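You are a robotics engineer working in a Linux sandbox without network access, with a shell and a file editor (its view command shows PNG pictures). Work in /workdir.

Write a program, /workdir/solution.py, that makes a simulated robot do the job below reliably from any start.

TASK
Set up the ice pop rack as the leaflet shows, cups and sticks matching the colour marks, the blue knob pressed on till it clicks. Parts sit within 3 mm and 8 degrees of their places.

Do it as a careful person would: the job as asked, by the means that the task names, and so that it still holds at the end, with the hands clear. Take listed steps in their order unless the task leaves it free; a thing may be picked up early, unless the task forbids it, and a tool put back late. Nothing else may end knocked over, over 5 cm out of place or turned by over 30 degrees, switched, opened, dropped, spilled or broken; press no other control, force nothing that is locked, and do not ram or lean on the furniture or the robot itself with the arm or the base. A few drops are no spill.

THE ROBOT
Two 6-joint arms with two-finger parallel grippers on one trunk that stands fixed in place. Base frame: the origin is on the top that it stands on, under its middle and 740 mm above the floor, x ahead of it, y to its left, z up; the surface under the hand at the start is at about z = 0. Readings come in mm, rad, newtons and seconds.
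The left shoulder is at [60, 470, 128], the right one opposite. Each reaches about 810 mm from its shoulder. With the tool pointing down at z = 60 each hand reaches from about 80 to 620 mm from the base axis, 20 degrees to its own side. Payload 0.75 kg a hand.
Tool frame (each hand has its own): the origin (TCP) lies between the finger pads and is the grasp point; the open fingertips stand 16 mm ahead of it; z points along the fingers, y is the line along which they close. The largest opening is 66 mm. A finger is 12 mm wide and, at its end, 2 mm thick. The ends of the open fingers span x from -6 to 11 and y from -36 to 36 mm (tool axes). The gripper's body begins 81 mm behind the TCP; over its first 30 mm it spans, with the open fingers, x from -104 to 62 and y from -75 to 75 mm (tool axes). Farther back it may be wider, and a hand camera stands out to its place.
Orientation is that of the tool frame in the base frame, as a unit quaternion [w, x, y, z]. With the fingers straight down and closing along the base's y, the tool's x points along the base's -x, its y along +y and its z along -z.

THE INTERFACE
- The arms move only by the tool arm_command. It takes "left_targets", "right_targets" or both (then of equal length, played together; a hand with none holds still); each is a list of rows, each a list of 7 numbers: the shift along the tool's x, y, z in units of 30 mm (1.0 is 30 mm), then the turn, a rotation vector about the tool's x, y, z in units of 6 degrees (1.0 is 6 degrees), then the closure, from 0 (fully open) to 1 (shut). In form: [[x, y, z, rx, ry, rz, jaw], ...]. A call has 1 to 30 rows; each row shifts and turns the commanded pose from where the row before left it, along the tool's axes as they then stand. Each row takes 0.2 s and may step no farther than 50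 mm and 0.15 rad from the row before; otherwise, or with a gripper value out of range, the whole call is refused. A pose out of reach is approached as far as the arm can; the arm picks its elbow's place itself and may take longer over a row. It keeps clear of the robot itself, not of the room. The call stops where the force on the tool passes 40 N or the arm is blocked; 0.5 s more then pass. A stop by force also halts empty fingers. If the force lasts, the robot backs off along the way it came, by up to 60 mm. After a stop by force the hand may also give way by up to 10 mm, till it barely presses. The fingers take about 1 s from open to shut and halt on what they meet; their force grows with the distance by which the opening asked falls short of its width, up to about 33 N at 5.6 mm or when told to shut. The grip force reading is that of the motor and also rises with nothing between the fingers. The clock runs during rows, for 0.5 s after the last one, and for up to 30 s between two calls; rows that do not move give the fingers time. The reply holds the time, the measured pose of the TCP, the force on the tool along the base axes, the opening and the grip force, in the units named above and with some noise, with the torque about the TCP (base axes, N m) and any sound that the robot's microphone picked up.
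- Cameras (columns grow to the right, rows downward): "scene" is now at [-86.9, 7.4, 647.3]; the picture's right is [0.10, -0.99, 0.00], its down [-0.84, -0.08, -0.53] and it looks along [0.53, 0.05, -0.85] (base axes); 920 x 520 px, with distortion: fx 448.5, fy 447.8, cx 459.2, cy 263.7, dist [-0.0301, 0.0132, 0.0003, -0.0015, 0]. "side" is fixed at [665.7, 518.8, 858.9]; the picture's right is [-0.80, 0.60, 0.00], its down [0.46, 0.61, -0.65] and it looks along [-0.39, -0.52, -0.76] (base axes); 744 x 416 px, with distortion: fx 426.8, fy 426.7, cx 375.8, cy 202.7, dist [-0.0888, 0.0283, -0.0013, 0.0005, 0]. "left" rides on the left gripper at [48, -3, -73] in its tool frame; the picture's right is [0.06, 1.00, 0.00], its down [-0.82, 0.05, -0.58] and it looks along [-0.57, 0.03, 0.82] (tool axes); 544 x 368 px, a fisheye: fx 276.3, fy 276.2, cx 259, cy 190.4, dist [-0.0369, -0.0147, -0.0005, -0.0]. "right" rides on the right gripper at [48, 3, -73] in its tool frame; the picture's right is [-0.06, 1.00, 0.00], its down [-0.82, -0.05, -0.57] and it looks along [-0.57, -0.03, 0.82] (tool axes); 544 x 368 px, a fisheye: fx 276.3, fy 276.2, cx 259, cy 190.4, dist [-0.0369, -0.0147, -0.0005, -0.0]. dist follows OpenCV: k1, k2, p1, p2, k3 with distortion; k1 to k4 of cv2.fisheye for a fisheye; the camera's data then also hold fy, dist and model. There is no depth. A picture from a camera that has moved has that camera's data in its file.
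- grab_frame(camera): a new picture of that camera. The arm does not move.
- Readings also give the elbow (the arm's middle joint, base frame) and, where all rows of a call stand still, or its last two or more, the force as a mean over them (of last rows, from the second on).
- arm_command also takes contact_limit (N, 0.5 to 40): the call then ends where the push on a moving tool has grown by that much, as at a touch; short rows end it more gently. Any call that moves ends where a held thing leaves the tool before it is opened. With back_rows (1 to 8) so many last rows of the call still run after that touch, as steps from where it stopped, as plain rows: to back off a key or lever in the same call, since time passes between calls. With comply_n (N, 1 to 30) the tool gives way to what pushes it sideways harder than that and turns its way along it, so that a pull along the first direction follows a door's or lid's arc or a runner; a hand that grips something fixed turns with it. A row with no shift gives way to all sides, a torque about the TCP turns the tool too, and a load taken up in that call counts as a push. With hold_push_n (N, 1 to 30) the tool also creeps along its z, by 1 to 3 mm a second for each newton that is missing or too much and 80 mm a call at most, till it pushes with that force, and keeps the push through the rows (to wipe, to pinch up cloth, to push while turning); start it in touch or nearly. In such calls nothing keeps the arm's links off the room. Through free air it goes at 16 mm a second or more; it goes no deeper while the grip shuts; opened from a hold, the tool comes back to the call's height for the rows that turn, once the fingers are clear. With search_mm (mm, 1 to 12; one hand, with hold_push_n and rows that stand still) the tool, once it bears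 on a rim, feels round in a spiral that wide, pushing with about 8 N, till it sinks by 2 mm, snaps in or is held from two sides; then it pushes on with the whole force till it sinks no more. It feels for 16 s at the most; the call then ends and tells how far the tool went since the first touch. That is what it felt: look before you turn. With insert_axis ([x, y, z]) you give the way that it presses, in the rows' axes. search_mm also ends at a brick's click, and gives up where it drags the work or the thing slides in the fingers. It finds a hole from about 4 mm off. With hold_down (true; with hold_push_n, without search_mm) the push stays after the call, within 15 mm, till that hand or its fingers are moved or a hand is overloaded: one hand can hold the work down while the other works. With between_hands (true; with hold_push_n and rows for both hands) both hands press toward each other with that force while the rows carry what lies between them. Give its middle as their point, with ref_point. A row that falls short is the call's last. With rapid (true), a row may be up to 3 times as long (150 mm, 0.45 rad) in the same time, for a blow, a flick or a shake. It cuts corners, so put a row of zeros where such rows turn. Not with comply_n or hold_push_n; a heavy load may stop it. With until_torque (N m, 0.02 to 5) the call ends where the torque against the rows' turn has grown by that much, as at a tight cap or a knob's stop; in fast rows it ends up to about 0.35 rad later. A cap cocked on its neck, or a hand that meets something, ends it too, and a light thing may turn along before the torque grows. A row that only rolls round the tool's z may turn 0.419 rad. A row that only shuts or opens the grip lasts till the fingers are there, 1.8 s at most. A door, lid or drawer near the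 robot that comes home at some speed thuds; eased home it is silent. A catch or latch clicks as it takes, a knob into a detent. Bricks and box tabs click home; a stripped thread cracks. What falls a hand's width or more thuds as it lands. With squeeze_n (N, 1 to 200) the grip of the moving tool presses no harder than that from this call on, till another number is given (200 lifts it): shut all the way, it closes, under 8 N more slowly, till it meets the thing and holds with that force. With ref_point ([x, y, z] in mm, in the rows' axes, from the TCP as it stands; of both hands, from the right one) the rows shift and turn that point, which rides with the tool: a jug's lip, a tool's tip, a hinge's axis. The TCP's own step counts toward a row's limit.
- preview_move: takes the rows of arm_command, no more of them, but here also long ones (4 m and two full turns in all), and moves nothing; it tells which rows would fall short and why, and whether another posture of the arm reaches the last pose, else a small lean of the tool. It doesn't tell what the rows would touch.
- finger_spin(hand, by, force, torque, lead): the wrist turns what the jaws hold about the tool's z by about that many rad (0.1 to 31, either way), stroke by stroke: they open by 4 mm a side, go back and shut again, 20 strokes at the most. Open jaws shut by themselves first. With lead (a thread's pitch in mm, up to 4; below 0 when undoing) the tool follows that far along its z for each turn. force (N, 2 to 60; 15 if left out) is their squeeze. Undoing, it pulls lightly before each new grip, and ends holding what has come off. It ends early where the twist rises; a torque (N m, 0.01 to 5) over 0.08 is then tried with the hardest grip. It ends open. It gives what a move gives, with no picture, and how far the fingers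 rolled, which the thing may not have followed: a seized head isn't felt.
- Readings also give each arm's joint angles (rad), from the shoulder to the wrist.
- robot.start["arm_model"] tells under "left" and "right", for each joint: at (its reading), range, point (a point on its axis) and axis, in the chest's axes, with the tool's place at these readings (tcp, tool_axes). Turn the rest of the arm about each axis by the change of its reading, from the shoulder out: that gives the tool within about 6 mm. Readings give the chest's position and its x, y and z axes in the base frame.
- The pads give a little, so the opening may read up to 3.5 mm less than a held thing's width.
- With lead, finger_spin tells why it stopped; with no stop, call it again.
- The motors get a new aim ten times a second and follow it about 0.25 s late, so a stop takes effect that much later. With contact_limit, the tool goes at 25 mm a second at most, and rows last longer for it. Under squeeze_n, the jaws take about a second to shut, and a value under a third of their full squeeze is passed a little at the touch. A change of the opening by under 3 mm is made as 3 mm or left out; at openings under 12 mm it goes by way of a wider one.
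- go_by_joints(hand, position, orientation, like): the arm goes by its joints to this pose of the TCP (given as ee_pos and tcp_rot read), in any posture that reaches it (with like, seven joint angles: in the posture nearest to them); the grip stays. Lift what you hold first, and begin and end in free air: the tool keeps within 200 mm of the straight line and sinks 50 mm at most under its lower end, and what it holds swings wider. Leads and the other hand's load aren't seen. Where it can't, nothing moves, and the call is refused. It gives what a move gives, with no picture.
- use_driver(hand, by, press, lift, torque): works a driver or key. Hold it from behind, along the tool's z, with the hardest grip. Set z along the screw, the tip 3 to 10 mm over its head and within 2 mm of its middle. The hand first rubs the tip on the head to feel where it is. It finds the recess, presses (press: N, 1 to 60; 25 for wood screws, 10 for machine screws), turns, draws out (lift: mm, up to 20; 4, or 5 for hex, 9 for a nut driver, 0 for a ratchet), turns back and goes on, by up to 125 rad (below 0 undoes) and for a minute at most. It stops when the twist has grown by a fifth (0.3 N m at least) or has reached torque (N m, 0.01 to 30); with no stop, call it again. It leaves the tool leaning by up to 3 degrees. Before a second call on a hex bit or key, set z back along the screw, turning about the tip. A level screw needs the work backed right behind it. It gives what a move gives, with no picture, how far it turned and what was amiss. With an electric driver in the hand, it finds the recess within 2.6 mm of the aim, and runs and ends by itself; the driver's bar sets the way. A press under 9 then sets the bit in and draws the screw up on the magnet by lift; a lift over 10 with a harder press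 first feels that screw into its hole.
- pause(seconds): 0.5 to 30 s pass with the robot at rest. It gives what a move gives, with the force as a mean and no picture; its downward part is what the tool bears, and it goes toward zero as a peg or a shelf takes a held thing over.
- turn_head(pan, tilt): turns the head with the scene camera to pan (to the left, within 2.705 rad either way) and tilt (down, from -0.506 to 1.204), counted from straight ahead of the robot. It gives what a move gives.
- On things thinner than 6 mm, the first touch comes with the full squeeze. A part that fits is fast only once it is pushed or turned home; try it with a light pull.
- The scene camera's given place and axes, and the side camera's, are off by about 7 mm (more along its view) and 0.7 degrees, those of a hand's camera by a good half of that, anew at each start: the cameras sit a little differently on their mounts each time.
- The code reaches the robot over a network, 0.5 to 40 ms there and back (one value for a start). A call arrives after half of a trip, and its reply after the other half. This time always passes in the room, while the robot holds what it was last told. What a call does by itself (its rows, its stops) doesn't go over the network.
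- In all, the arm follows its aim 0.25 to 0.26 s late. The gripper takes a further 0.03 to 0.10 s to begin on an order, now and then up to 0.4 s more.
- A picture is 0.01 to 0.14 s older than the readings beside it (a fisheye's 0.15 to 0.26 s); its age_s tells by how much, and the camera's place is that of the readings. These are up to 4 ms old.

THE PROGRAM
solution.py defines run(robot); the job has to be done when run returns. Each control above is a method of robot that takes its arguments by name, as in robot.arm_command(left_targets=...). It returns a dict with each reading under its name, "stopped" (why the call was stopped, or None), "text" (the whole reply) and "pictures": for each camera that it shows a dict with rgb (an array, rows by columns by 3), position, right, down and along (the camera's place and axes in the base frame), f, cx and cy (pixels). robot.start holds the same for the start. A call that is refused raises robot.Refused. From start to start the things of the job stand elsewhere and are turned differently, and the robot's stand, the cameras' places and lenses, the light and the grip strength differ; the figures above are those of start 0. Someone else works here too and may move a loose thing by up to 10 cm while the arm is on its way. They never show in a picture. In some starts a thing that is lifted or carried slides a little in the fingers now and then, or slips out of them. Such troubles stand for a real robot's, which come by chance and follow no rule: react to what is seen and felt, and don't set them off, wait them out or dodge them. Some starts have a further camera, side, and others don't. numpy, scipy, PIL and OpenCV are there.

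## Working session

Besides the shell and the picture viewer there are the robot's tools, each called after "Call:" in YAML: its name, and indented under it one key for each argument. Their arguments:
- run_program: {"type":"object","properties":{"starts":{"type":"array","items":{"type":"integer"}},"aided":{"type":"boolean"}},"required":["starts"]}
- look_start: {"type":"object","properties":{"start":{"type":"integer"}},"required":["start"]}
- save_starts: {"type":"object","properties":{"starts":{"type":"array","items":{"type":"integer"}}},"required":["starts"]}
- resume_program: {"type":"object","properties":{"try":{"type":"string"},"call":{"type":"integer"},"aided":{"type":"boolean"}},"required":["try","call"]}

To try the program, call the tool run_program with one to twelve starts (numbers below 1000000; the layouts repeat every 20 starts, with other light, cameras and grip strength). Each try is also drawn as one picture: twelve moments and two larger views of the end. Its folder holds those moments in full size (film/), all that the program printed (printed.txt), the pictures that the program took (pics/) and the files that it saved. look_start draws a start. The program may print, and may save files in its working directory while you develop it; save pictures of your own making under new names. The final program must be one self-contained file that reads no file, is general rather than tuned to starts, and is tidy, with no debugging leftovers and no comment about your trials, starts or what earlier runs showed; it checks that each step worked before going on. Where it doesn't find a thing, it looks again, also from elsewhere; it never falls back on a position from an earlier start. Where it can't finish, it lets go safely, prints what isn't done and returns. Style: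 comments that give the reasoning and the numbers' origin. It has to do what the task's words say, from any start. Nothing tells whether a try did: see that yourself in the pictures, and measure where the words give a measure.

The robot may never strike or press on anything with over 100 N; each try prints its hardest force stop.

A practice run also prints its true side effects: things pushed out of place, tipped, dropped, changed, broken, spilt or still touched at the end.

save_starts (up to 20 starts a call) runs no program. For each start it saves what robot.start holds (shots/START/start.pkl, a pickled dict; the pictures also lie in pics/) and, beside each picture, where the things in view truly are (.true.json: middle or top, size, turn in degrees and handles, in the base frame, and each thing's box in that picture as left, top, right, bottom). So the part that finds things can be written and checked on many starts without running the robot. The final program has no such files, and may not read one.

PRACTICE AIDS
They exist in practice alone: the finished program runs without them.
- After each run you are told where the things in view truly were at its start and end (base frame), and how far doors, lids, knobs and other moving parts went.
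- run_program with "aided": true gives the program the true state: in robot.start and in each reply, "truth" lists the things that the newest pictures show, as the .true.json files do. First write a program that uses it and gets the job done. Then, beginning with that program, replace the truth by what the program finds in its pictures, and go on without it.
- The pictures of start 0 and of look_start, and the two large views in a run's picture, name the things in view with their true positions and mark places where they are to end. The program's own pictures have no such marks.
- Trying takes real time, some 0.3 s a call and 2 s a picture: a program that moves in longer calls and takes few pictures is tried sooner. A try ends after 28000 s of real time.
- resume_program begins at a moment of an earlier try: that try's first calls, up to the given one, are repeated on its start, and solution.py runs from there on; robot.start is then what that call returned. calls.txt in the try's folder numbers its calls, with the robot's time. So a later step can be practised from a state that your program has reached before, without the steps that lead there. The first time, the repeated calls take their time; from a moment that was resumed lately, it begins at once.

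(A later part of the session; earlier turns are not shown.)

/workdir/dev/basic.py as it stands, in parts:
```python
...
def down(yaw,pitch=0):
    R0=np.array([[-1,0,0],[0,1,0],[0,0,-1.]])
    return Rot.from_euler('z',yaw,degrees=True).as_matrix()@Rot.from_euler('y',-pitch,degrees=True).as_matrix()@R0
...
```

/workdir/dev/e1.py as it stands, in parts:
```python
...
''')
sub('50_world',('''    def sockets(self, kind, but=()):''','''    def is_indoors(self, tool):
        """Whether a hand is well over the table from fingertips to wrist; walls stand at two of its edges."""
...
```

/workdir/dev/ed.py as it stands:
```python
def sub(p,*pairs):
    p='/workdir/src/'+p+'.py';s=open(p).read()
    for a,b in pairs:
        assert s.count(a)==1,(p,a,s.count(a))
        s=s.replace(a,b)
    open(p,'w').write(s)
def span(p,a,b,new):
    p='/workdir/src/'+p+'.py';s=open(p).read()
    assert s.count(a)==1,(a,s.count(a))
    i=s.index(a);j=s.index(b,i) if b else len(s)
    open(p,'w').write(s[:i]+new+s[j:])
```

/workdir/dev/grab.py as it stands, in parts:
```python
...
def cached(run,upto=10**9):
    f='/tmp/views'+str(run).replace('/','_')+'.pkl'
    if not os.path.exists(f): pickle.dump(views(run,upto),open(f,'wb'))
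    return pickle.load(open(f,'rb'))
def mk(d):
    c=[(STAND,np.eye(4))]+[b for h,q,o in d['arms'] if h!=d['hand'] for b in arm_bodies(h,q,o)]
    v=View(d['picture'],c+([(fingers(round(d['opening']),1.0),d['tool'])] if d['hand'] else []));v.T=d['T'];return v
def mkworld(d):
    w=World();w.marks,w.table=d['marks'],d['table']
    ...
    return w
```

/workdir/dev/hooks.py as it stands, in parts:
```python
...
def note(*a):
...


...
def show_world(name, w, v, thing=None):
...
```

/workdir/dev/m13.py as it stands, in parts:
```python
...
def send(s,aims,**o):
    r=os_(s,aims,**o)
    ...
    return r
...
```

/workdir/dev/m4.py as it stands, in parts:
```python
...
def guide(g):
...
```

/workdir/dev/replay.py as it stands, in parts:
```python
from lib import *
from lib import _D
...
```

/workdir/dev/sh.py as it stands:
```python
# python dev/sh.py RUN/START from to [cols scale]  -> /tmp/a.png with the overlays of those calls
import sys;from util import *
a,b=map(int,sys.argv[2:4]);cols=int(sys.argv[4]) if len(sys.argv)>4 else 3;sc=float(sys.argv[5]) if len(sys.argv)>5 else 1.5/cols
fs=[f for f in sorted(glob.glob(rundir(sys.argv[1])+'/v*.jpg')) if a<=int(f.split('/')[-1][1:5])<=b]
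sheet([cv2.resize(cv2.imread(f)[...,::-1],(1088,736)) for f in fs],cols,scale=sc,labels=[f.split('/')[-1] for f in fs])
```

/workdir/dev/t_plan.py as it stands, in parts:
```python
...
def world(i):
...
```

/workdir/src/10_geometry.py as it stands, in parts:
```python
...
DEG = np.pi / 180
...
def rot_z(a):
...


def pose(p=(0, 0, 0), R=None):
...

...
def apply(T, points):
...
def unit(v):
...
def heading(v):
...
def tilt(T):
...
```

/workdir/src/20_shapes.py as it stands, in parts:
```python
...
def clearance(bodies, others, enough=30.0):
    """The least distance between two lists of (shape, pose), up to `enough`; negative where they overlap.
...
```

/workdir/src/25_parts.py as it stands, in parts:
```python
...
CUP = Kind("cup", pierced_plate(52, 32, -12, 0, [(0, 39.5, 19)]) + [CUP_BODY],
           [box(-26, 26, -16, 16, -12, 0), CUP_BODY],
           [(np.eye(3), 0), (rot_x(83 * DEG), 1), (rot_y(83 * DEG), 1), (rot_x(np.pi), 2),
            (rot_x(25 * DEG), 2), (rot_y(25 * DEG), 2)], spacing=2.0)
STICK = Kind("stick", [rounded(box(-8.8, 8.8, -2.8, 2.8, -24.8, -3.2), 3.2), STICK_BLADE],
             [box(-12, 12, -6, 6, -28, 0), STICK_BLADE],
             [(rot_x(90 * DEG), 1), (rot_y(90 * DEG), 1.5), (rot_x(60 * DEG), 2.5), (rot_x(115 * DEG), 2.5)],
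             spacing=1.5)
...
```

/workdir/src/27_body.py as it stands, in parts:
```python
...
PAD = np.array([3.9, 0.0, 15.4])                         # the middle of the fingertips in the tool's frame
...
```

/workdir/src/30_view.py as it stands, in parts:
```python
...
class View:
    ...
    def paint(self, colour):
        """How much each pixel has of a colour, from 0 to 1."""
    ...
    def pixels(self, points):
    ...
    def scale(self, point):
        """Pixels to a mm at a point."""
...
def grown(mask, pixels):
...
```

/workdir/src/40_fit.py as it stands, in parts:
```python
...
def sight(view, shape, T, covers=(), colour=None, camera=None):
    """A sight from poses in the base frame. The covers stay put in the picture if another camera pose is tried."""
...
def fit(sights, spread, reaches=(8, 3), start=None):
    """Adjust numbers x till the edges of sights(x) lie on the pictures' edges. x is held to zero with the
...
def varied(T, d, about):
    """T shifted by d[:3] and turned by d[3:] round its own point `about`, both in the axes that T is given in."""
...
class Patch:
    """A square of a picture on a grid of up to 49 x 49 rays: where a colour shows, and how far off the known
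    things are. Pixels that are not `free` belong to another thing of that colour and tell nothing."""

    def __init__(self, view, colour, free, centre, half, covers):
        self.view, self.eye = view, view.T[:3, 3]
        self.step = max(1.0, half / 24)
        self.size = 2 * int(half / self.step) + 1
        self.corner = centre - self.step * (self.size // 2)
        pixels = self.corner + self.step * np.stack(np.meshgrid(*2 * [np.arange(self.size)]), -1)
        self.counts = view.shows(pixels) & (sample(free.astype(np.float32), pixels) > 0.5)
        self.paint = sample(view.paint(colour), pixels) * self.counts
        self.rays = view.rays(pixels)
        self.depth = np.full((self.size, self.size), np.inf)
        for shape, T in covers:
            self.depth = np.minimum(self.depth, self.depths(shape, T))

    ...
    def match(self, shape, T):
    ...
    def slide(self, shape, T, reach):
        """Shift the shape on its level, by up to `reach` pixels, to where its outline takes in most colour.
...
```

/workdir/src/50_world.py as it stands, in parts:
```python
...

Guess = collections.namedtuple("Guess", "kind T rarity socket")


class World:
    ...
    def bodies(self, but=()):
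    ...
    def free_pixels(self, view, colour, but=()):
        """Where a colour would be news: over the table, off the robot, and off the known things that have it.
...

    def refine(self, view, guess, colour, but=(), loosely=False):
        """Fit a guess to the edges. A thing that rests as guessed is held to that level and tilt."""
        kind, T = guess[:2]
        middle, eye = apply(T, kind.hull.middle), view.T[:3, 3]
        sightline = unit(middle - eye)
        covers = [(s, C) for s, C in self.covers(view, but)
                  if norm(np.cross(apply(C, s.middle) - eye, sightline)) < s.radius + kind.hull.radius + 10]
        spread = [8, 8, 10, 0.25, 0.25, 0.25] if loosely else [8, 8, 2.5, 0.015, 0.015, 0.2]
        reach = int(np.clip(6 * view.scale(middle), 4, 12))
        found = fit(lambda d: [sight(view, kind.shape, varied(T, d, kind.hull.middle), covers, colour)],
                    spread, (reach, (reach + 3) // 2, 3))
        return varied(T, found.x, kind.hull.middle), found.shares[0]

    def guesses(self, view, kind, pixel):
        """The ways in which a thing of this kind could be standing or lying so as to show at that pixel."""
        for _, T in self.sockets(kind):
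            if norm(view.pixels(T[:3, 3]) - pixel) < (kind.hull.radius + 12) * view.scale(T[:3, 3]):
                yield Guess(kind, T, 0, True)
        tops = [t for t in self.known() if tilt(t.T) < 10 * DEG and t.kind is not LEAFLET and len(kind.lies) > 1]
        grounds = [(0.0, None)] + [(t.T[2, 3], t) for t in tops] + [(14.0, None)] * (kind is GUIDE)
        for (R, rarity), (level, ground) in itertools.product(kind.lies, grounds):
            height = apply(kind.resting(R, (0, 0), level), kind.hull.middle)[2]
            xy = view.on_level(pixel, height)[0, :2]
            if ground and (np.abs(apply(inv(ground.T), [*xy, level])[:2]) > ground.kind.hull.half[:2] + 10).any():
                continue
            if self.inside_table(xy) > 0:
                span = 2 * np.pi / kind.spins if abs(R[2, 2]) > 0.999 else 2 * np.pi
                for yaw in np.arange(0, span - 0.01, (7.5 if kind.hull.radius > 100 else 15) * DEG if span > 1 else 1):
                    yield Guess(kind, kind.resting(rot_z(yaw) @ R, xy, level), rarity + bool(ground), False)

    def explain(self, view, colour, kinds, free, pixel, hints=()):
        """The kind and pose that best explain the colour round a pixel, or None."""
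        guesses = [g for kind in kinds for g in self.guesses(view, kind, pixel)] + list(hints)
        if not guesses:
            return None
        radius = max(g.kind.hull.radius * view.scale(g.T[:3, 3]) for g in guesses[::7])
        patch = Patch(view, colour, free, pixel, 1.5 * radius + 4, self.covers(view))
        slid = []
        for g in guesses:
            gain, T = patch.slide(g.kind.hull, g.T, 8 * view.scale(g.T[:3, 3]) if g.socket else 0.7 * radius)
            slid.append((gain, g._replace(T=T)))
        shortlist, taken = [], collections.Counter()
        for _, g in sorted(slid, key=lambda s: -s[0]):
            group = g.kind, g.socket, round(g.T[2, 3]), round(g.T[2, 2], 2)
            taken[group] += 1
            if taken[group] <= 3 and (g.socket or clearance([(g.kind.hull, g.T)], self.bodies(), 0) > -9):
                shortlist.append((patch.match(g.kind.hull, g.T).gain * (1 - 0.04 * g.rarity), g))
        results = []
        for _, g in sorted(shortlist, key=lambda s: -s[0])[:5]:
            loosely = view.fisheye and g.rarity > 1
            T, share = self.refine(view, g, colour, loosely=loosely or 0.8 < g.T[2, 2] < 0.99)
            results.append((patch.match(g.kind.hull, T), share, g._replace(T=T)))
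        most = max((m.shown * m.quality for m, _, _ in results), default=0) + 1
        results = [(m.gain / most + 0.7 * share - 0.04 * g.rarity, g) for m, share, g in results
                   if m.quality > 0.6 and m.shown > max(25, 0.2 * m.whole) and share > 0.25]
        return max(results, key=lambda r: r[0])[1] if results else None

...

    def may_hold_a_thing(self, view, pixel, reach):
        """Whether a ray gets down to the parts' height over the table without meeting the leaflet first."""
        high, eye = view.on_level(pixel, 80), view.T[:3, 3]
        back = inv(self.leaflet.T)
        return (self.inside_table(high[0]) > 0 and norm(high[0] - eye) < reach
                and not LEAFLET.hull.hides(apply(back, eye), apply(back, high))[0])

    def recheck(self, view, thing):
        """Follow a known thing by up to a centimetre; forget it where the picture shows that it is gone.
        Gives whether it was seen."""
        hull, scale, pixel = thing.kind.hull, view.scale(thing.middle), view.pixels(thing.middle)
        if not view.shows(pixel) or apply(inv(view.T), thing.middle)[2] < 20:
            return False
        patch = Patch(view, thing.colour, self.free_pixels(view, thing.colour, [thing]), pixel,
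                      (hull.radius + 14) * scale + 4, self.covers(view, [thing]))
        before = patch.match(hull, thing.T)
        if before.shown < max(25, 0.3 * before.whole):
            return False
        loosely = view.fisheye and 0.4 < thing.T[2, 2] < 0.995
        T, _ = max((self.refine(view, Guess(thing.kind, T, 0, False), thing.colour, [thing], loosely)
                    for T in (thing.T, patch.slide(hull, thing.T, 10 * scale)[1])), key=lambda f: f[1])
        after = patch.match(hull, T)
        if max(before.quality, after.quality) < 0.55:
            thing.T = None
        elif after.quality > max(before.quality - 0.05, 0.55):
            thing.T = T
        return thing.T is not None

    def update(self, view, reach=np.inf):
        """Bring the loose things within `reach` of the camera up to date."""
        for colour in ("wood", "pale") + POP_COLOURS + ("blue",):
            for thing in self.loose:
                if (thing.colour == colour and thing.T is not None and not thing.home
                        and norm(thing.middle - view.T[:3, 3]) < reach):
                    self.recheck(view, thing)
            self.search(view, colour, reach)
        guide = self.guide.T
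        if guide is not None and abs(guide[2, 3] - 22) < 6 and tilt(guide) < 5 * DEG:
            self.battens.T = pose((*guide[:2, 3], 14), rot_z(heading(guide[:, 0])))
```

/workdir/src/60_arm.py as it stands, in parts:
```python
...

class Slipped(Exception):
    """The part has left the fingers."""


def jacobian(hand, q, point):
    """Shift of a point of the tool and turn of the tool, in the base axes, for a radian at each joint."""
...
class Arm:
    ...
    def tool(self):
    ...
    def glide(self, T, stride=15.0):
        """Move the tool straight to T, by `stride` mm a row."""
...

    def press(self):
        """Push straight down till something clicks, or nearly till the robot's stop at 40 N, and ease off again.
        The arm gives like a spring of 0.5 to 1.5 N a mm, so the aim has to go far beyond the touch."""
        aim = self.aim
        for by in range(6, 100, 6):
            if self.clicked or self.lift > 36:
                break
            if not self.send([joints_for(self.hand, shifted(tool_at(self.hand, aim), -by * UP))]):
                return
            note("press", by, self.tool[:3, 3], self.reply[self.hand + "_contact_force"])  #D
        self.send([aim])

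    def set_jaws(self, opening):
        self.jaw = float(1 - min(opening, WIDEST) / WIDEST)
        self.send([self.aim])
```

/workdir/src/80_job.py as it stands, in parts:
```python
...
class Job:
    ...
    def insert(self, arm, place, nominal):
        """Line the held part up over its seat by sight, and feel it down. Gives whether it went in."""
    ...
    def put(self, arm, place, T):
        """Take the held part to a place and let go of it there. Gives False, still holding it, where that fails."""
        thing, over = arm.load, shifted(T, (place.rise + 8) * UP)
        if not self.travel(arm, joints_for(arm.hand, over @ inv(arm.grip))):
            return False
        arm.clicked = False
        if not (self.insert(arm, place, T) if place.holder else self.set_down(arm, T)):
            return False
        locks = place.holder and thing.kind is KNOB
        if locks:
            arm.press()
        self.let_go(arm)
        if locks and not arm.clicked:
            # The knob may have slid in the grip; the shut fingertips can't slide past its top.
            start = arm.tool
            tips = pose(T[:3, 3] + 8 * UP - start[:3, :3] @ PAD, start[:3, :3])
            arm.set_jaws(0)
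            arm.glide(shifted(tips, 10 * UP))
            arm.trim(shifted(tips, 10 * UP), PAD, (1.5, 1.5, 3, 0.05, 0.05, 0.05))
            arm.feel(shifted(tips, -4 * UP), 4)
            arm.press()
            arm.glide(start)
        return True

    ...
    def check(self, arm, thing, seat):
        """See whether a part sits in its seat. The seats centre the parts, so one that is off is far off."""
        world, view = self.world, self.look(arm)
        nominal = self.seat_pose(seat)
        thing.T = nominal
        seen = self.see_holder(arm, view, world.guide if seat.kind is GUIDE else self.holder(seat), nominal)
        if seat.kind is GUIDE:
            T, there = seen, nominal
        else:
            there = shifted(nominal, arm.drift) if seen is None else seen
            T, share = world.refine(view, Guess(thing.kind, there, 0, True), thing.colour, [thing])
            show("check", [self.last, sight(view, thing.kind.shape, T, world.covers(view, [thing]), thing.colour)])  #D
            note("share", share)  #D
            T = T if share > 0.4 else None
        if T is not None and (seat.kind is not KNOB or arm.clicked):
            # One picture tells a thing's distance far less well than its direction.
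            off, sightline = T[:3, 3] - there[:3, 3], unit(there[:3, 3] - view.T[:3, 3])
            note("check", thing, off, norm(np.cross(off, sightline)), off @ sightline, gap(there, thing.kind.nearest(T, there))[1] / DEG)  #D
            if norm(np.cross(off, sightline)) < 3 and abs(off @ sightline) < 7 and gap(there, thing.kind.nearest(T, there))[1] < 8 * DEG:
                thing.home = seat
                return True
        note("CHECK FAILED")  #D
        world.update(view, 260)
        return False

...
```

```bash
cd /workdir; grep -v feel runs/011_start15/printed.txt | awk -F'[][ ]' '$2>=240 && $2<=330' | cut -c1-220 | head -120
```

```text
[240 362s] down [ 0.51 -0.02  7.63] [3.7, -5.6, 5.3]
[243 365s] down [ 0.75 -1.    1.66] [9.4, -13.7, 14.8]
[246 368s] holder [ 0.19 -0.45  2.19  0.18 -0.03 -0.04] 0.91 [0.11 0.15 0.44]
[246 368s] check the guide [ 0.19 -0.45  2.19] 1.17 -1.91 0.19
[246 368s] ===== the knob [ 168.3  -243.51   13.15] 0 [('right', 26, 20, 0.5)]
[249 378s] hover [ 166.63 -242.66   13.99] tilt 1 true off [-5.37 -3.66  0.99] 0
[249 378s] seen off by [ 1.67 -0.65  0.85 -0.89  0.01 -0.  ]
[251 380s] near [ 166.35 -242.21   14.01] tilt 2 true off [-5.65 -3.21  1.01] 0
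[251 380s] seen off by [ 0.3  -0.17  0.01 -1.25  0.09 -0.  ]
[255 383s] at grasp [ 1.91  1.33  1.59  0.38 -0.18 -0.13]
[258 387s] width 24.10 [ 0.27  0.14 -0.14 -0.45  0.67 -0.3 ]
[261 393s] grip [-0.32 -0.07  0.42 -0.65 -2.4   0.19] 0.62 0.62
[261 393s] holder [ 1.42 -0.51  1.99  0.2  -0.08 -0.05] 0.88 [0.39 0.2  0.66]
[264 396s] grip [-0.02  0.01  0.05 -0.02  0.06 -0.02] 0.65 0.65
[264 396s] holder [ 1.36 -0.24  1.61 -0.12 -0.11 -0.18] 0.87 [0.41 0.28 0.71]
[264 396s] error [-0.13  0.45 -0.24 -0.47 -0.06 -0.06]
[267 399s] down [ 0.63 -0.77  4.76] [-3.2, -7.8, -0.8]
[267 399s] down [ 0.63 -0.77  4.76] [-3.2, -7.8, -0.8]
[267 399s] down [ 0.63 -0.77  4.76] [-3.2, -7.8, -0.8]
[268 400s] press 6 [378.63  44.7  131.69] [10.0, 14.6, 16.6]
[269 401s] press 12 [378.51  44.53 131.54] [9.1, 12.7, 19.5]
[270 402s] press 18 [378.39  44.36 131.39] [5.5, 8.0, 22.1]
[271 402s] press 24 [378.06  44.4  131.12] [4.1, 5.7, 24.0]
[272 403s] press 30 [377.92  44.23 131.06] [3.3, 3.7, 27.1]
[273 404s] press 36 [378.49  44.98 130.38] [4.8, 4.7, 29.6]
[274 404s] press 42 [378.35  44.92 130.22] [1.3, 1.5, 34.3]
[275 405s] press 48 [378.23  44.95 130.18] [0.9, 0.2, 39.5]
[287 418s] press 6 [378.34  44.44 142.24] [12.9, 22.3, 11.7]
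[288 419s] press 12 [378.31  44.59 142.16] [11.7, 20.0, 13.3]
[289 420s] press 18 [378.07  44.53 142.08] [10.7, 19.4, 15.5]
[290 421s] press 24 [377.92  44.39 141.99] [10.3, 17.2, 17.9]
[291 421s] press 30 [377.9   44.52 141.94] [8.0, 14.0, 19.7]
[292 422s] press 36 [377.76  44.57 141.87] [5.7, 12.5, 22.0]
[293 423s] press 42 [377.92  44.82 141.69] [6.6, 10.2, 24.4]
[294 424s] press 48 [378.79  46.38 141.2 ] [6.6, 12.0, 27.9]
[295 424s] press 54 [378.67  46.61 141.26] [5.9, 9.2, 32.2]
[296 425s] press 60 [378.63  46.67 141.19] [4.3, 8.5, 37.0]
[299 427s] holder [ 1.31 -0.77  2.36  0.25  0.   -0.06] 0.90 [0.44 0.25 0.8 ]
[299 427s] share 0.50
[299 427s] CHECK FAILED
[299 427s] ===== the knob [378.99  44.05 110.67] 0 [('left', 26, 10, 0.1)]
[302 437s] holder [-0.4  -1.46  2.06  0.01 -0.04 -0.06] 0.94 [0.39 0.28 0.39]
[302 437s] share 0.76
[302 437s] CHECK FAILED
[303 437s] hover [376.69  43.96 110.8 ] tilt 0 true off [-3.31 -6.04  1.8 ] 0
[303 437s] seen off by [-1.47  1.68  0.15 -0.49  0.88 -0.  ]
[305 439s] near [376.9   44.26 111.3 ] tilt 1 true off [-3.1  -5.74  2.3 ] 0
[305 439s] seen off by [ 0.37  0.28  0.5  -0.98  0.1  -0.  ]
[309 443s] at grasp [ 1.23  0.43  0.26 -0.01 -0.15 -0.01]
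[310 444s] width 24.10 [ 0.37  0.09  1.69 -0.07  0.   -0.04]
[313 448s] grip [ 0.63  0.03 -0.66 -0.61 -2.64 -0.1 ] 0.80 0.79
[313 448s] holder [-0.69 -0.57  2.22  0.06 -0.08 -0.03] 0.93 [0.34 0.24 0.28]
[315 449s] grip [-0.    0.    0.01  0.18 -0.13 -0.06] 0.76 0.77
[315 449s] holder [-0.13 -0.45  1.9   0.33 -0.19 -0.1 ] 0.93 [0.37 0.25 0.54]
[315 449s] error [ 1.14  0.7  -0.29  0.39 -0.05  0.07]
[317 451s] grip [-0.01  0.01  0.03 -0.01  0.01 -0.08] 0.75 0.76
[317 451s] holder [-0.44 -0.46  1.9   0.28 -0.17 -0.09] 0.92 [0.37 0.29 0.52]
[317 451s] error [-0.22  0.35 -0.42  0.43 -0.04  0.4 ]
[320 454s] down [-0.33  0.79  5.  ] [3.8, -3.5, 6.8]
[320 454s] down [-0.33  0.79  5.  ] [3.8, -3.5, 6.8]
[320 454s] down [-0.33  0.79  5.  ] [3.8, -3.5, 6.8]
[321 454s] press 6 [379.27  41.84 129.75] [6.3, -8.9, 19.0]
[322 455s] press 12 [379.29  42.06 129.67] [5.9, -6.1, 22.2]
[323 456s] press 18 [379.24  42.   128.91] [2.3, -4.0, 23.3]
[324 457s] press 24 [379.16  42.24 128.81] [2.4, -2.0, 29.1]
[325 457s] SOUND ['heard: snap']
[325 457s] press 30 [379.09  42.87 128.2 ] [2.4, -1.2, 34.8]
[329 461s] holder [-0.79 -0.54  2.47  0.14 -0.04 -0.08] 0.95 [0.37 0.25 0.31]
[329 461s] share 0.79
[329 461s] check the knob [-0.86  1.06  1.18] 0.67 -1.67 0.70
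[329 461s] ===== the red stick [ 502.82 -267.4    46.6 ] 108 [('right', 24, 20, 0.5), ('left', 24, 10, 0.4)]
```

```bash
cd /workdir; grep -v feel runs/011_start1/printed.txt | grep -n "=====" ; grep -v feel runs/011_start1/printed.txt | awk '/===== the knob/{f=1} f{print; n++} n>45{exit}' | cut -c1-220
```

```text
18:[18 52s] ===== the red cup [212.51 391.84  35.84] 108 [('left', 52, 10, 1.5)]
60:[91 144s] ===== the yellow cup [167.27 257.12  34.58] 70 [('left', 52, -10, 1.6)]
78:[120 180s] ===== the green cup [305.96 393.17  37.05] 32 [('left', 52, -20, 1.8)]
96:[149 221s] ===== the yellow cup [122.66 174.5   36.21] -32 [('left', 52, -30, 2.9)]
114:[186 275s] ===== the green cup [129.12  77.91  36.95] -70 [('right', 52, -10, 1.6)]
132:[218 321s] ===== the red cup [483.61   7.23  36.36] -108 [('left', 52, 20, 0.6), ('right', 52, 0, 1.0)]
141:[239 357s] ===== the red cup [  90.47 -142.07   42.29] -108 [('right', 52, 0, 1.0)]
159:[270 400s] ===== the guide [235.35 -53.96  19.4 ] 0 [('right', 56, 0, 1.3)]
176:[300 436s] ===== the knob [108.12   1.99  13.37] 0 [('right', 26, 10, 0.1)]
197:[325 464s] ===== the red stick [ 461.66 -283.     46.72] 108 [('right', 24, 30, 1.3)]
218:[367 511s] ===== the yellow stick [ 476.24 -228.51   47.76] 70 [('right', 24, 20, 0.9)]
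242:[407 554s] ===== the green stick [ 292.2  -280.68   47.44] 32 [('right', 24, 10, 0.2)]
263:[444 595s] ===== the yellow stick [ 269.6  -328.53   48.4 ] -32 [('right', 24, 10, 0.2)]
287:[482 636s] ===== the green stick [ 454.12 -334.36   47.04] -70 [('right', 24, 10, 0.8)]
308:[521 678s] ===== the red stick [ 240.96 -371.16   47.67] -108 [('right', 24, 10, 1.1)]
[300 436s] ===== the knob [108.12   1.99  13.37] 0 [('right', 26, 10, 0.1)]
[302 440s] hover [109.02   0.67  15.23] tilt 0 true off [-1.98 -1.33  2.23] 0
[302 440s] seen off by [-0.8   1.33  1.88  0.09  0.17  0.  ]
[304 441s] near [109.15   1.02  15.03] tilt 1 true off [-1.85 -0.98  2.03] 0
[304 441s] seen off by [-0.09 -0.13 -0.21 -0.94  0.25 -0.  ]
[308 445s] at grasp [-0.49  0.34  0.66  0.34  0.25 -0.07]
[309 446s] width 24.20 [-0.49  0.44  1.06  0.34  0.25 -0.07]
[312 452s] grip [-0.23  0.11  0.13 -0.04 -2.21  0.01] 0.67 0.66
[312 452s] holder [-0.25  0.07  1.63 -0.04 -0.04  0.05] 0.93 [0.34 0.26 0.29]
[314 454s] grip [ 0.06  0.01 -0.08 -0.27 -0.11  0.07] 0.60 0.61
[314 454s] holder [-0.17  0.39  1.31 -0.22 -0.07  0.07] 0.92 [0.38 0.25 0.57]
[314 454s] error [ 0.61 -0.14  0.78 -0.55 -0.33  0.08]
[317 457s] down [-0.5   0.27  8.33] [0.4, 1.4, 5.3]
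[317 457s] down [-0.5   0.27  8.33] [0.4, 1.4, 5.3]
[319 459s] down [-0.11  0.05  5.36] [2.3, 1.9, 5.9]
[320 460s] press 6 [378.49 -51.26 129.86] [3.0, 4.2, 15.2]
[321 460s] SOUND ['heard: snap']
[321 460s] press 12 [378.61 -51.55 128.68] [5.4, 4.1, 19.9]
[325 464s] holder [-0.36 -0.    2.59 -0.1  -0.01 -0.08] 0.94 [0.38 0.25 0.33]
[325 464s] share 0.69
[325 464s] check the knob [ 0.17 -0.7   0.79] 0.69 -0.81 0.18
[325 464s] ===== the red stick [ 461.66 -283.     46.72] 108 [('right', 24, 30, 1.3)]
[327 468s] hover [ 463.57 -283.71   49.87] tilt 1 true off [-4.43 -3.71  1.87] 0
[327 468s] seen off by [-1.79 -0.14  3.15  0.56  0.31 -0.7 ]
[329 471s] near [ 463.61 -283.43   49.06] tilt 1 true off [-4.39 -3.43  1.06] 0
[329 471s] seen off by [-0.43 -0.84 -0.81  0.73 -0.62  1.67]
[334 476s] at grasp [-0.71 -2.07 -0.43 -0.31  0.41  0.17]
[335 477s] width 22.90 [-0.56 -1.39  0.1  -0.06  0.32  0.07]
[338 483s] grip [-0.33 -0.32 -0.81  0.33 -1.25  0.87] 0.75 0.75
[338 483s] holder [-0.4  -0.44  1.79  0.    0.05  0.13] 0.89 [0.4  0.62 1.08]
[344 489s] grip [ 0.01 -0.06 -0.04  0.34  0.03  0.58] 0.74 0.74
[344 489s] holder [-0.43 -0.84  1.6  -0.01  0.05  0.04] 0.91 [0.4  0.6  1.11]
[344 489s] error [-1.62 -1.06 -0.51  0.28 -0.17  1.43]
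[349 494s] grip [-0.03  0.01 -0.05 -0.09 -0.07 -0.1 ] 0.73 0.74
[349 494s] holder [ 0.26  0.52  1.53 -0.08 -0.   -0.12] 0.88 [0.41 0.66 1.16]
[349 494s] error [ 0.07  0.39 -2.23  0.15  0.35  0.04]
[357 501s] down [-0.49  1.21 45.08] [16.1, 22.2, 3.8]
[361 505s] down [-0.01  0.62  7.68] [-4.6, -7.0, 1.0]
[364 508s] down [-0.14 -0.08  0.21] [2.0, 1.9, 5.5]
[367 511s] holder [ 0.14 -1.23  1.76 -0.03  0.02 -0.06] 0.91 [0.54 0.69 1.25]
[367 511s] share 0.90
[367 511s] check the red stick [-0.31  1.59 -0.53] 0.73 1.54 2.04
[367 511s] ===== the yellow stick [ 476.24 -228.51   47.76] 70 [('right', 24, 20, 0.9)]
[369 515s] hover [ 474.63 -233.41   49.44] tilt 1 true off [-3.37 -3.41  1.44] 0
[369 515s] seen off by [ 0.37  4.63  1.66  0.71 -0.09  1.06]
[371 516s] near [ 474.99 -233.48   48.92] tilt 1 true off [-3.01 -3.48  0.92] 0
```

```bash
cd /workdir/dev; python - <<'E'
from ed import *
span('60_arm','    def press(self):','    def set_jaws','''    def press(self, limit):
        """Push straight down till something clicks or the force read passes `limit`, and ease off again.
        Each joint is a spring of its own, so an aim that is merely lower would push outward nearly as hard as down.
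        Instead each joint's aim is moved by what its share of the load bends it."""
        aim, bend = self.aim, -jacobian(self.hand, self.q, PAD)[2] / 1000 / STIFFNESS
        for force in range(8, 70, 4):
            if self.clicked or self.lift > limit:
                break
            if not self.send([aim + force * bend]):
                return
            note("press", force, self.tool[:3, 3], self.reply[self.hand + "_contact_force"], self.reply[self.hand + "_torque"], (self.aim - self.angles) * 1000)  #D
        self.send([aim])

''')
sub('60_arm',('''class Slipped(Exception):''','''STIFFNESS = np.array([60, 200, 500, 40, 150, 10])   # of the joints in N m a radian, from pushes at several reaches


class Slipped(Exception):'''))
sub('80_job',('''        if locks:
            arm.press()''','''        if locks:
            arm.press(35)   # short of the robot's stop at 40 N, after which it would back off and pull at the knob'''),
('''            arm.press()
            arm.glide(start)''','''            arm.press(40)
            arm.glide(start)'''))
E
ls /tmp/*.pkl; python - <<'E'
import sys; sys.path.insert(0,'/workdir/dev')
import os; os.chdir('/workdir/dev')
from grab import *
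for r in ('11/1','11/15'):
    V=cached(r); print(r,len(V),collections.Counter(d['caller'] for d in V.values()))
E
grep -v feel ../runs/011_start15/printed.txt | awk -F'[][ ]' '$2>=329' | cut -c1-220 | head -70
```

```text
/tmp/R10.pkl
/tmp/R11_15.pkl
/tmp/rackobs.pkl
/tmp/v281.pkl
/tmp/views10.pkl
/tmp/views11_1.pkl
/tmp/views11_15.pkl
11/1 99 Counter({'look_again': 46, 'take': 30, 'check': 14, 'calibrate': 6, 'find_fixtures': 1, 'set_down': 1, 'survey': 1})
11/15 79 Counter({'take': 33, 'look_again': 24, 'check': 10, 'calibrate': 6, 'survey': 4, 'find_fixtures': 1, 'set_down': 1})
[329 461s] holder [-0.79 -0.54  2.47  0.14 -0.04 -0.08] 0.95 [0.37 0.25 0.31]
[329 461s] share 0.79
[329 461s] check the knob [-0.86  1.06  1.18] 0.67 -1.67 0.70
[329 461s] ===== the red stick [ 502.82 -267.4    46.6 ] 108 [('right', 24, 20, 0.5), ('left', 24, 10, 0.4)]
[332 471s] hover [ 500.46 -267.7    47.23] tilt 1 true off [-5.54 -6.7  -0.77] 0
[332 471s] seen off by [ 1.96 -0.5   0.63  0.82 -0.58  0.81]
[334 473s] near [ 500.6  -267.61   47.57] tilt 1 true off [-5.4  -6.61 -0.43] 0
[334 473s] seen off by [-0.1  -0.47  0.34  0.55  0.06  0.88]
[338 477s] at grasp [ 0.56 -0.48 -0.27  0.14  0.04  0.16]
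[339 478s] width 22.90 [ 0.58 -0.81  0.65 -0.13  0.09  0.24]
[342 484s] grip [-0.23 -0.08 -0.49 -0.01 -1.58  0.12] 0.70 0.70
[342 484s] holder [ 1.29 -0.7   1.33  0.11  0.   -0.22] 0.83 [0.4  0.53 1.25]
[348 490s] grip [ 0.08 -0.03 -0.06 -0.09  0.13 -0.05] 0.70 0.71
[348 490s] holder [ 1.55 -0.5   1.53  0.28  0.08 -0.04] 0.88 [0.41 0.49 1.26]
[348 490s] error [-0.62 -0.25 -2.44  0.18  0.32 -0.36]
[353 495s] grip [-0.22 -0.05  0.58 -0.09  1.19  0.1 ] 0.70 0.70
[353 495s] holder [ 1.2  -0.64  1.36  0.15  0.08 -0.1 ] 0.87 [0.41 0.52 1.26]
[353 495s] error [-0.08  1.14 -0.18  1.14  0.15 -0.63]
[358 500s] grip [ 0.13  0.03 -0.35  0.02 -0.83 -0.16] 0.71 0.72
[358 500s] holder [ 1.23 -0.88  1.48  0.2   0.05 -0.12] 0.89 [0.41 0.49 1.26]
[358 500s] error [-0.66 -0.85 -2.71  0.36 -0.07 -0.07]
[363 505s] down [-1.05 -0.92 48.27] [17.7, 23.0, 5.3]
[367 509s] down [-0.85 -2.52  7.95] [4.0, 4.1, 6.2]
[376 517s] down [-1.54 -1.63  0.67] [13.5, 19.6, 4.4]
[378 520s] ===== the red stick [380.1   12.15  82.15] 108 [('left', 24, 20, 0.5)]
[381 529s] hover lost ['the red stick']
[383 534s] survey lost []
[383 534s] ===== the red stick [379.43  10.74  80.01] 108 [('left', 24, 10, 0.5)]
[385 540s] hover [379.07  39.4   96.8 ] tilt 56 true off [-1.93 22.4  16.8 ] 0
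[385 540s] seen off by [-0.49 -6.08 -1.55 55.47 -0.13  0.39]
[385 540s] ===== the red stick [379.07  39.4   96.8 ] 108 [('right', 24, 30, 1.1), ('left', 24, 10, 0.4)]
[388 551s] hover [379.33  14.24  79.07] tilt 2 true off [-1.67 -2.76 -0.93] 0
[388 551s] seen off by [  0.45   4.95  -6.25 -53.27   0.83   0.88]
[388 551s] ===== the red stick [379.33  14.24  79.07] 108 [('left', 24, 20, 0.8)]
[391 562s] hover lost ['the red stick']
[393 568s] survey lost []
[393 568s] ===== the red stick [379.47  10.72  80.01] 108 [('left', 24, 10, 0.5)]
[395 574s] hover [378.91  37.97  95.06] tilt 55 true off [-2.09 20.97 15.06] 0
[395 574s] seen off by [-0.94 -7.35 -3.07 55.11 -0.2   0.24]
[395 574s] ===== the red stick [378.91  37.97  95.06] 108 [('right', 24, 30, 1.1), ('left', 24, 10, 0.4)]
[398 586s] hover [379.55  13.84  79.92] tilt 2 true off [-1.45 -3.16 -0.08] 0
[398 586s] seen off by [  1.11   7.52  -5.7  -53.05   0.93   0.9 ]
[398 586s] ===== the red stick [379.55  13.84  79.92] 108 [('left', 24, 20, 0.6)]
[401 597s] hover lost ['the red stick']
[403 602s] survey lost []
[403 602s] ===== the red stick [379.6   10.74  80.  ] 108 [('left', 24, 10, 0.5)]
[405 608s] hover [379.31  37.5   94.78] tilt 56 true off [-1.69 20.5  14.78] 0
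[405 608s] seen off by [-1.5  -8.08 -3.75 55.78 -0.81 -1.61]
[405 608s] ===== the red stick [379.31  37.5   94.78] 108 [('right', 24, 30, 1.1), ('left', 24, 10, 0.4)]
[408 620s] hover [379.56  14.45  79.37] tilt 3 true off [-1.44 -2.55 -0.63] 0
[408 620s] seen off by [  1.28   8.12  -6.53 -53.21   1.51   2.46]
[408 620s] ===== the red stick [379.56  14.45  79.37] 108 [('left', 24, 20, 0.7)]
[411 631s] hover lost ['the red stick']
[413 636s] survey lost []
[413 636s] ===== the red stick [379.54  10.76  79.99] 108 [('left', 24, 10, 0.5)]
[415 642s] hover [378.23  32.78  99.01] tilt 65 true off [-2.77 15.78 19.01] 0
[415 642s] seen off by [ -0.49 -16.01  -5.1   63.74  11.14 -14.74]
Not finished: the stick won't stay in its place. Not in place: the red stick, the yellow stick, the green stick, the red stick, the yellow stick, the green stick.
[416 648s] real 544.94 cpu 65.68 pictures 79
```

```bash
cd /workdir/dev; python sh.py 11/15 381 388 2 0.7; cat > t_hover.py <<'E'
# python t_hover.py RUN/START ... : redo each hover search offline and compare with the truth
from grab import *
import time
def truth_of(d,thing):
    tr=[t for t in d['truth'] or [] if t['name'].endswith(thing.kind.name) and (thing.kind not in (CUP,STICK) or t['name'].startswith(thing.colour))]
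    return tr
if __name__=='__main__':
  for run in sys.argv[1:]:
    V=cached(run);keys=sorted(V);prev=None
    for n in keys:
        d=V[n]
        first=d['caller']=='take' and not (prev is not None and V[prev]['caller']=='take' and n-prev==2);prev=n
        if not first: continue
        v=mk(d);w=mkworld(d);thing=w.loose[d['handled']];old=thing.middle;t0=time.time()
        w.seek(v,thing)
        if thing.T is None: print(run,n,thing,'LOST');continue
        tr=min(truth_of(d,thing),key=lambda t:norm(thing.middle-t['centre']),default=None)
        print(run,n,thing,thing.middle,f'tilt {tilt(thing.T)/DEG:.0f}',*([thing.middle-tr['centre'],tr['tilt']] if tr else []),f'{time.time()-t0:.1f}s',[str(t) for t in w.loose if t.T is None])
E
```

```text
(no output)
```

View /tmp/a.png

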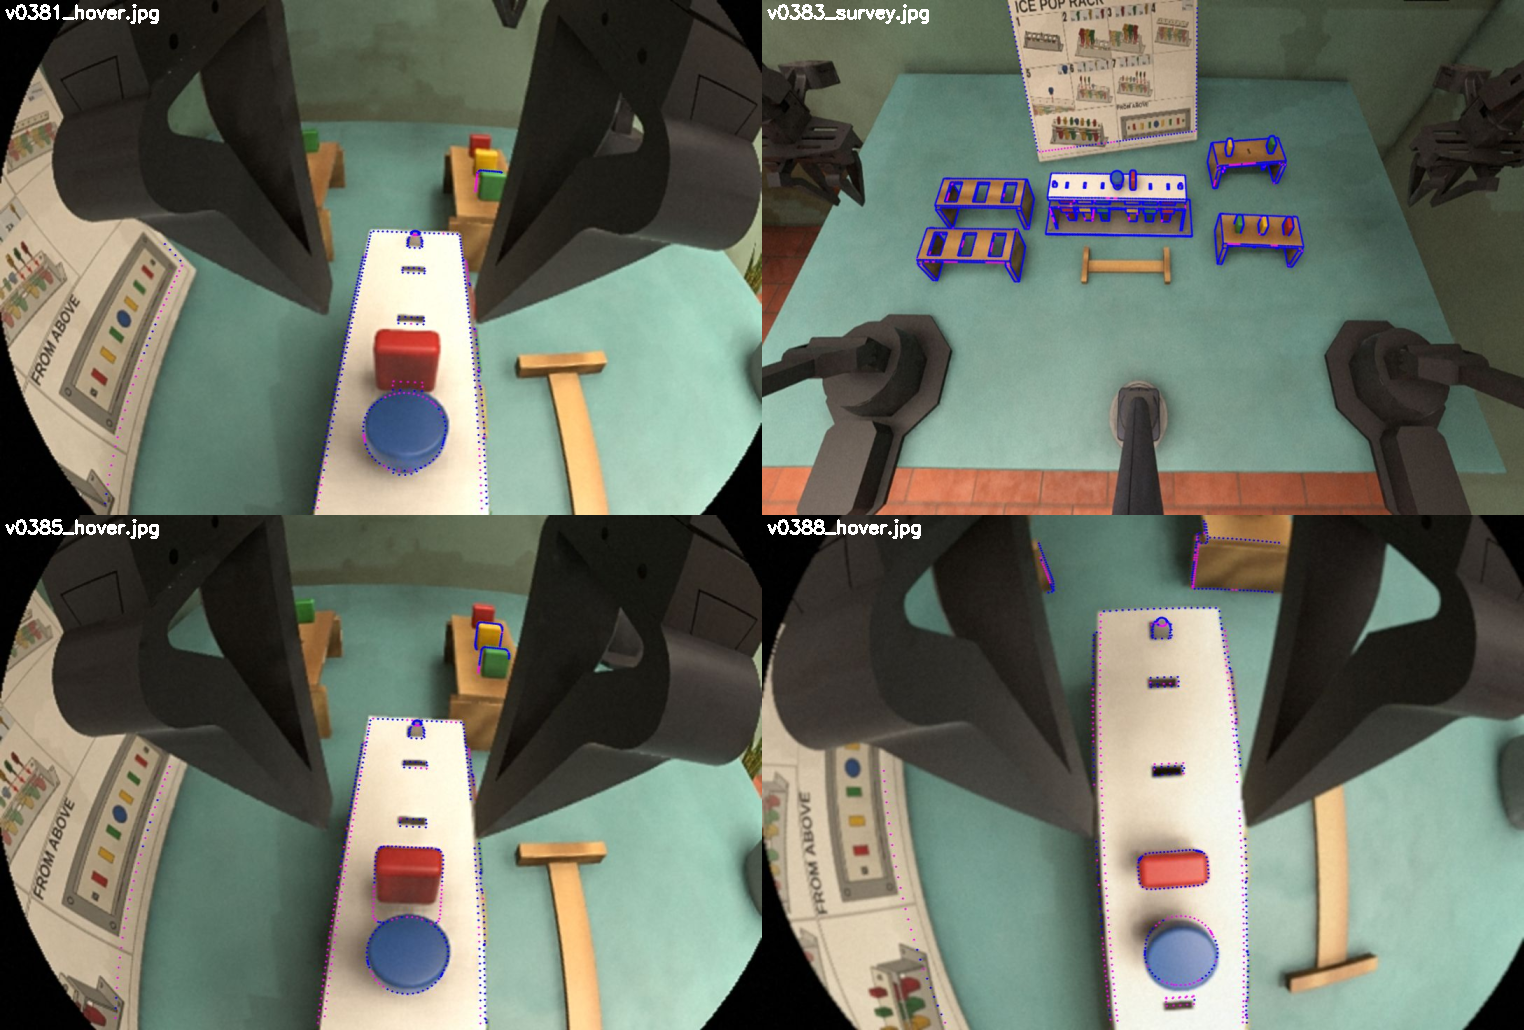

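```bash
cd /workdir/dev; python - <<'E'
from ed import *
span('50_world','    def refine(self','    def guesses(','''    def refine(self, view, kind, T, colour, but=(), loosely=False):
        """Fit a guessed pose to the edges. Unless `loosely`, the thing is held to that level and tilt."""
        if tilt(T) < 7 * DEG and not loosely:
            T = pose(T[:3, 3], rot_z(heading(T[:, 0])))
        middle, eye = apply(T, kind.hull.middle), view.T[:3, 3]
        sightline = unit(middle - eye)
        covers = [(s, C) for s, C in self.covers(view, but)
                  if norm(np.cross(apply(C, s.middle) - eye, sightline)) < s.radius + kind.hull.radius + 10]
        spread = [8, 8, 10, 0.25, 0.25, 0.25] if loosely else [8, 8, 2.5, 0.01, 0.01, 0.2]
        reach = int(np.clip(6 * view.scale(middle), 4, 12))
        found = fit(lambda d: [sight(view, kind.shape, varied(T, d, kind.hull.middle), covers, colour)],
                    spread, (reach, (reach + 3) // 2, 3))
        return varied(T, found.x, kind.hull.middle), found.shares[0]

''')
span('50_world','    def explain(self','    def may_hold','''    def explain(self, view, colour, kinds, free, pixel, hints):
        """The kind and pose that best explain the colour round a pixel, or None."""
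        guesses = [g for kind in kinds for g in self.guesses(view, kind, pixel)]
        guesses += [g for g in hints if g.kind in kinds and is_near(view, g.kind, g.T, pixel)]
        if not guesses:
            return None
        radius = max(g.kind.hull.radius * view.scale(g.T[:3, 3]) for g in guesses[::7])
        patch = Patch(view, colour, free, pixel, 1.5 * radius + 4, self.covers(view))
        slid = []
        for g in guesses:
            gain, T = patch.slide(g.kind.hull, g.T, 8 * view.scale(g.T[:3, 3]) if g.likely else 0.7 * radius)
            slid.append((gain, g._replace(T=T)))
        shortlist, taken = [], collections.Counter()
        for _, g in sorted(slid, key=lambda s: -s[0]):
            group = g.kind, g.likely, round(g.T[2, 3]), round(g.T[2, 2], 2)
            taken[group] += 1
            if taken[group] <= 3 and (g.likely or clearance([(g.kind.hull, g.T)], self.bodies(), 0) > -9):
                shortlist.append(g)

        def best(some, count):
            return sorted(some, key=lambda g: -patch.match(g.kind.hull, g.T).gain * (1 - 0.04 * g.rarity))[:count]

        # Sliding misleads where most of a part is sunk in a holder, so the likely guesses get a try as they are.
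        results = []
        for g in best(shortlist, 5) + best([g for g in guesses if g.likely], 2):
            T, share = self.refine(view, g.kind, g.T, colour, loosely=view.fisheye and g.rarity > 1 or 0.8 < g.T[2, 2] < 0.99)
            results.append((patch.match(g.kind.hull, T), share, g._replace(T=T)))
        most = max((m.shown * m.quality for m, _, _ in results), default=0) + 1
        results = [(m.gain / most + 0.7 * share - 0.04 * g.rarity, g) for m, share, g in results
                   if m.quality > 0.6 and m.shown > max(25, 0.12 * m.whole) and share > 0.25]
        return max(results, key=lambda r: r[0])[1] if results else None

    def search(self, view, colour, reach, hints):
        """Look for the missing things of one colour, no farther than `reach` from the camera."""
        tried = np.zeros((view.height, view.width), bool)
        for _ in range(16):
            missing = [t for t in self.loose if t.colour == colour and t.T is None and not t.held]
            if not missing:
                return
            free = self.free_pixels(view, colour)
            news = ((view.paint(colour) > 0.5) & free & ~tried).astype(np.uint8)
            count, labels, stats, centres = cv2.connectedComponentsWithStats(cv2.erode(news, np.ones((2, 2), np.uint8)))
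            spots = [i for i in range(1, count) if stats[i, 4] > 15 and self.may_hold_a_thing(view, centres[i], reach)]
            if not spots:
                return
            spot = max(spots, key=lambda i: stats[i, 4])
            found = self.explain(view, colour, {t.kind: t for t in missing}, free, centres[spot], hints)
            if found:
                next(t for t in missing if t.kind is found.kind).T = found.T
            else:
                tried |= grown(labels == spot, 2)

''')
sub('50_world',
('''Guess = collections.namedtuple("Guess", "kind T rarity socket")
''','''# A guess is `likely` if it is a socket's pose, or one in which the thing was last seen.
Guess = collections.namedtuple("Guess", "kind T rarity likely")


def is_near(view, kind, T, pixel):
    return norm(view.pixels(T[:3, 3]) - pixel) < (kind.hull.radius + 12) * view.scale(T[:3, 3])
'''),
('''            if norm(view.pixels(T[:3, 3]) - pixel) < (kind.hull.radius + 12) * view.scale(T[:3, 3]):
                yield''','''            if is_near(view, kind, T, pixel):
                yield'''),
('self.refine(view, Guess(thing.kind, T, 0, False), thing.colour, [thing], loosely)','self.refine(view, thing.kind, T, thing.colour, [thing], loosely)'),
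('''    def update(self, view, reach=np.inf):''','''    def update(self, view, reach=np.inf, hints=()):'''),
('self.search(view, colour, reach)','self.search(view, colour, reach, hints)'),
('''            self.battens.T = pose((*guide[:2, 3], 14), rot_z(heading(guide[:, 0])))
''','''            self.battens.T = pose((*guide[:2, 3], 14), rot_z(heading(guide[:, 0])))

    def seek(self, view, thing):
        """Find a thing afresh from close by. Someone may have moved it, and from afar it may have been mistaken."""
        hint = Guess(thing.kind, thing.T, 0 if tilt(thing.T) < 7 * DEG else 1.5, True)
        thing.T = None
        self.update(view, 260, [hint])
'''))
sub('80_job',('''        thing.T = None
        world.update(view, 260)
        show_world("hover"''','''        world.seek(view, thing)
        show_world("hover"'''),
('world.refine(view, Guess(thing.kind, there, 0, True), thing.colour, [thing])','world.refine(view, thing.kind, there, thing.colour, [thing])'))
sub('40_fit',('up to 49 x 49 rays','up to 81 x 81 rays'),('half / 24','half / 40'))
E
python t_hover.py 11/15 11/1 10
```

```text
11/15 21 the red cup [465.18 263.92  39.73] tilt 2 [ 1.18 -7.08  2.73] 0 0.5s []
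11/15 50 the yellow cup [ 74.13 306.02  36.53] tilt 0 [ 0.13 -2.98 -0.47] 0 0.5s []
11/15 82 the green cup [471.65 190.46  39.03] tilt 1 [-0.35 -7.54  2.03] 0 0.4s []
11/15 108 the yellow cup [101.37 157.91  36.44] tilt 1 [-1.63 -3.09 -0.56] 0 0.5s []
11/15 137 the green cup [127.55  89.74  40.08] tilt 0 [-0.45 -1.26  3.08] 0 0.5s []
11/15 157 the green cup [152.19  59.18  39.86] tilt 0 [-0.81 -2.82  2.86] 0 0.5s []
11/15 187 the red cup [141.98 253.33  37.26] tilt 0 [-1.02 -2.67  0.26] 0 0.3s []
11/15 220 the guide [263.33  26.25  19.17] tilt 0 [-2.67 -4.75  1.17] 0 0.3s []
11/15 249 the knob [ 166.62 -242.57   13.88] tilt 0 [-5.38 -3.57  0.88] 0 0.4s []
11/15 303 the knob [376.74  43.92 110.67] tilt 0 [-3.26 -6.08  1.67] 0 0.4s []
11/15 332 the red stick [ 500.57 -267.56   47.41] tilt 0 [-5.43 -6.56 -0.59] 0 0.7s []
11/15 381 the red stick [378.8   10.21  80.54] tilt 0 [-2.2  -6.79  0.54] 0 1.0s []
11/15 385 the red stick [379.13  10.83  80.79] tilt 0 [-1.87 -6.17  0.79] 0 1.0s []
11/15 388 the red stick [379.33  13.34  78.98] tilt 1 [-1.67 -3.66 -1.02] 0 0.8s []
11/15 391 the red stick [378.68  10.49  80.79] tilt 0 [-2.32 -6.51  0.79] 0 0.7s []
11/15 395 the red stick [378.51  10.3   80.51] tilt 0 [-2.49 -6.7   0.51] 0 0.8s []
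11/15 398 the red stick [379.59  13.08  79.72] tilt 1 [-1.41 -3.92 -0.28] 0 0.6s []
11/15 401 the red stick [378.85  10.1   80.56] tilt 0 [-2.15 -6.9   0.56] 0 0.7s []
11/15 405 the red stick [378.3   10.55  81.02] tilt 0 [-2.7  -6.45  1.02] 0 0.7s []
11/15 408 the red stick [379.59  12.72  79.99] tilt 0 [-1.41 -4.28 -0.01] 0 0.6s []
11/15 411 the red stick [378.78  10.55  80.87] tilt 0 [-2.22 -6.45  0.87] 0 0.7s []
11/15 415 the red stick [378.84  10.79  80.95] tilt 0 [-2.16 -6.21  0.95] 0 0.8s []
11/1 21 the red cup [208.39 388.36  36.17] tilt 0 [-0.61 -1.64 -0.83] 0 0.6s []
11/1 93 the yellow cup [168.96 260.91  36.97] tilt 0 [-0.04 -0.09 -0.03] 0 0.4s []
11/1 123 the green cup [304.78 394.05  38.42] tilt 0 [-0.22 -1.95  1.42] 0 0.5s []
11/1 152 the yellow cup [124.32 174.82  37.52] tilt 0 [ 0.32 -0.18  0.52] 0 0.4s []
11/1 190 the green cup [128.33  77.33  37.54] tilt 0 [-0.67 -0.67  0.54] 0 0.5s []
11/1 221 the red cup [484.65   6.66  38.89] tilt 0 [-1.35 -4.34  1.89] 0 0.4s []
11/1 242 the red cup [  89.93 -141.56   37.38] tilt 0 [-3.07  0.44  0.38] 0 0.4s []
11/1 272 the guide [234.45 -56.07  19.74] tilt 1 [-2.55 -2.07  1.74] 0 0.4s []
11/1 302 the knob [109.04   0.72  15.15] tilt 0 [-1.96 -1.28  2.15] 0 0.2s []
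11/1 327 the red stick [ 463.43 -283.46   49.84] tilt 0 [-4.57 -3.46  1.84] 0 0.7s []
11/1 369 the yellow stick [ 474.52 -233.31   49.69] tilt 0 [-3.48 -3.31  1.69] 0 0.5s []
11/1 409 the green stick [ 298.82 -284.79   48.02] tilt 0 [-4.18 -1.79  0.02] 0 0.6s []
11/1 446 the yellow stick [ 269.24 -328.3    49.28] tilt 0 [-4.76 -1.3   1.28] 0 0.6s []
11/1 484 the green stick [ 451.58 -334.43   49.24] tilt 0 [-4.42 -3.43  1.24] 0 0.7s []
11/1 523 the red stick [ 241.07 -371.61   48.49] tilt 0 [-4.93 -1.61  0.49] 0 0.6s []Traceback (most recent call last):
  File "/workdir/dev/t_hover.py", line 12, in <module>
    first=d['caller']=='take' and not (prev is not None and V[prev]['caller']=='take' and n-prev==2);prev=n
          ~^^^^^^^^^^
KeyError: 'caller'
```

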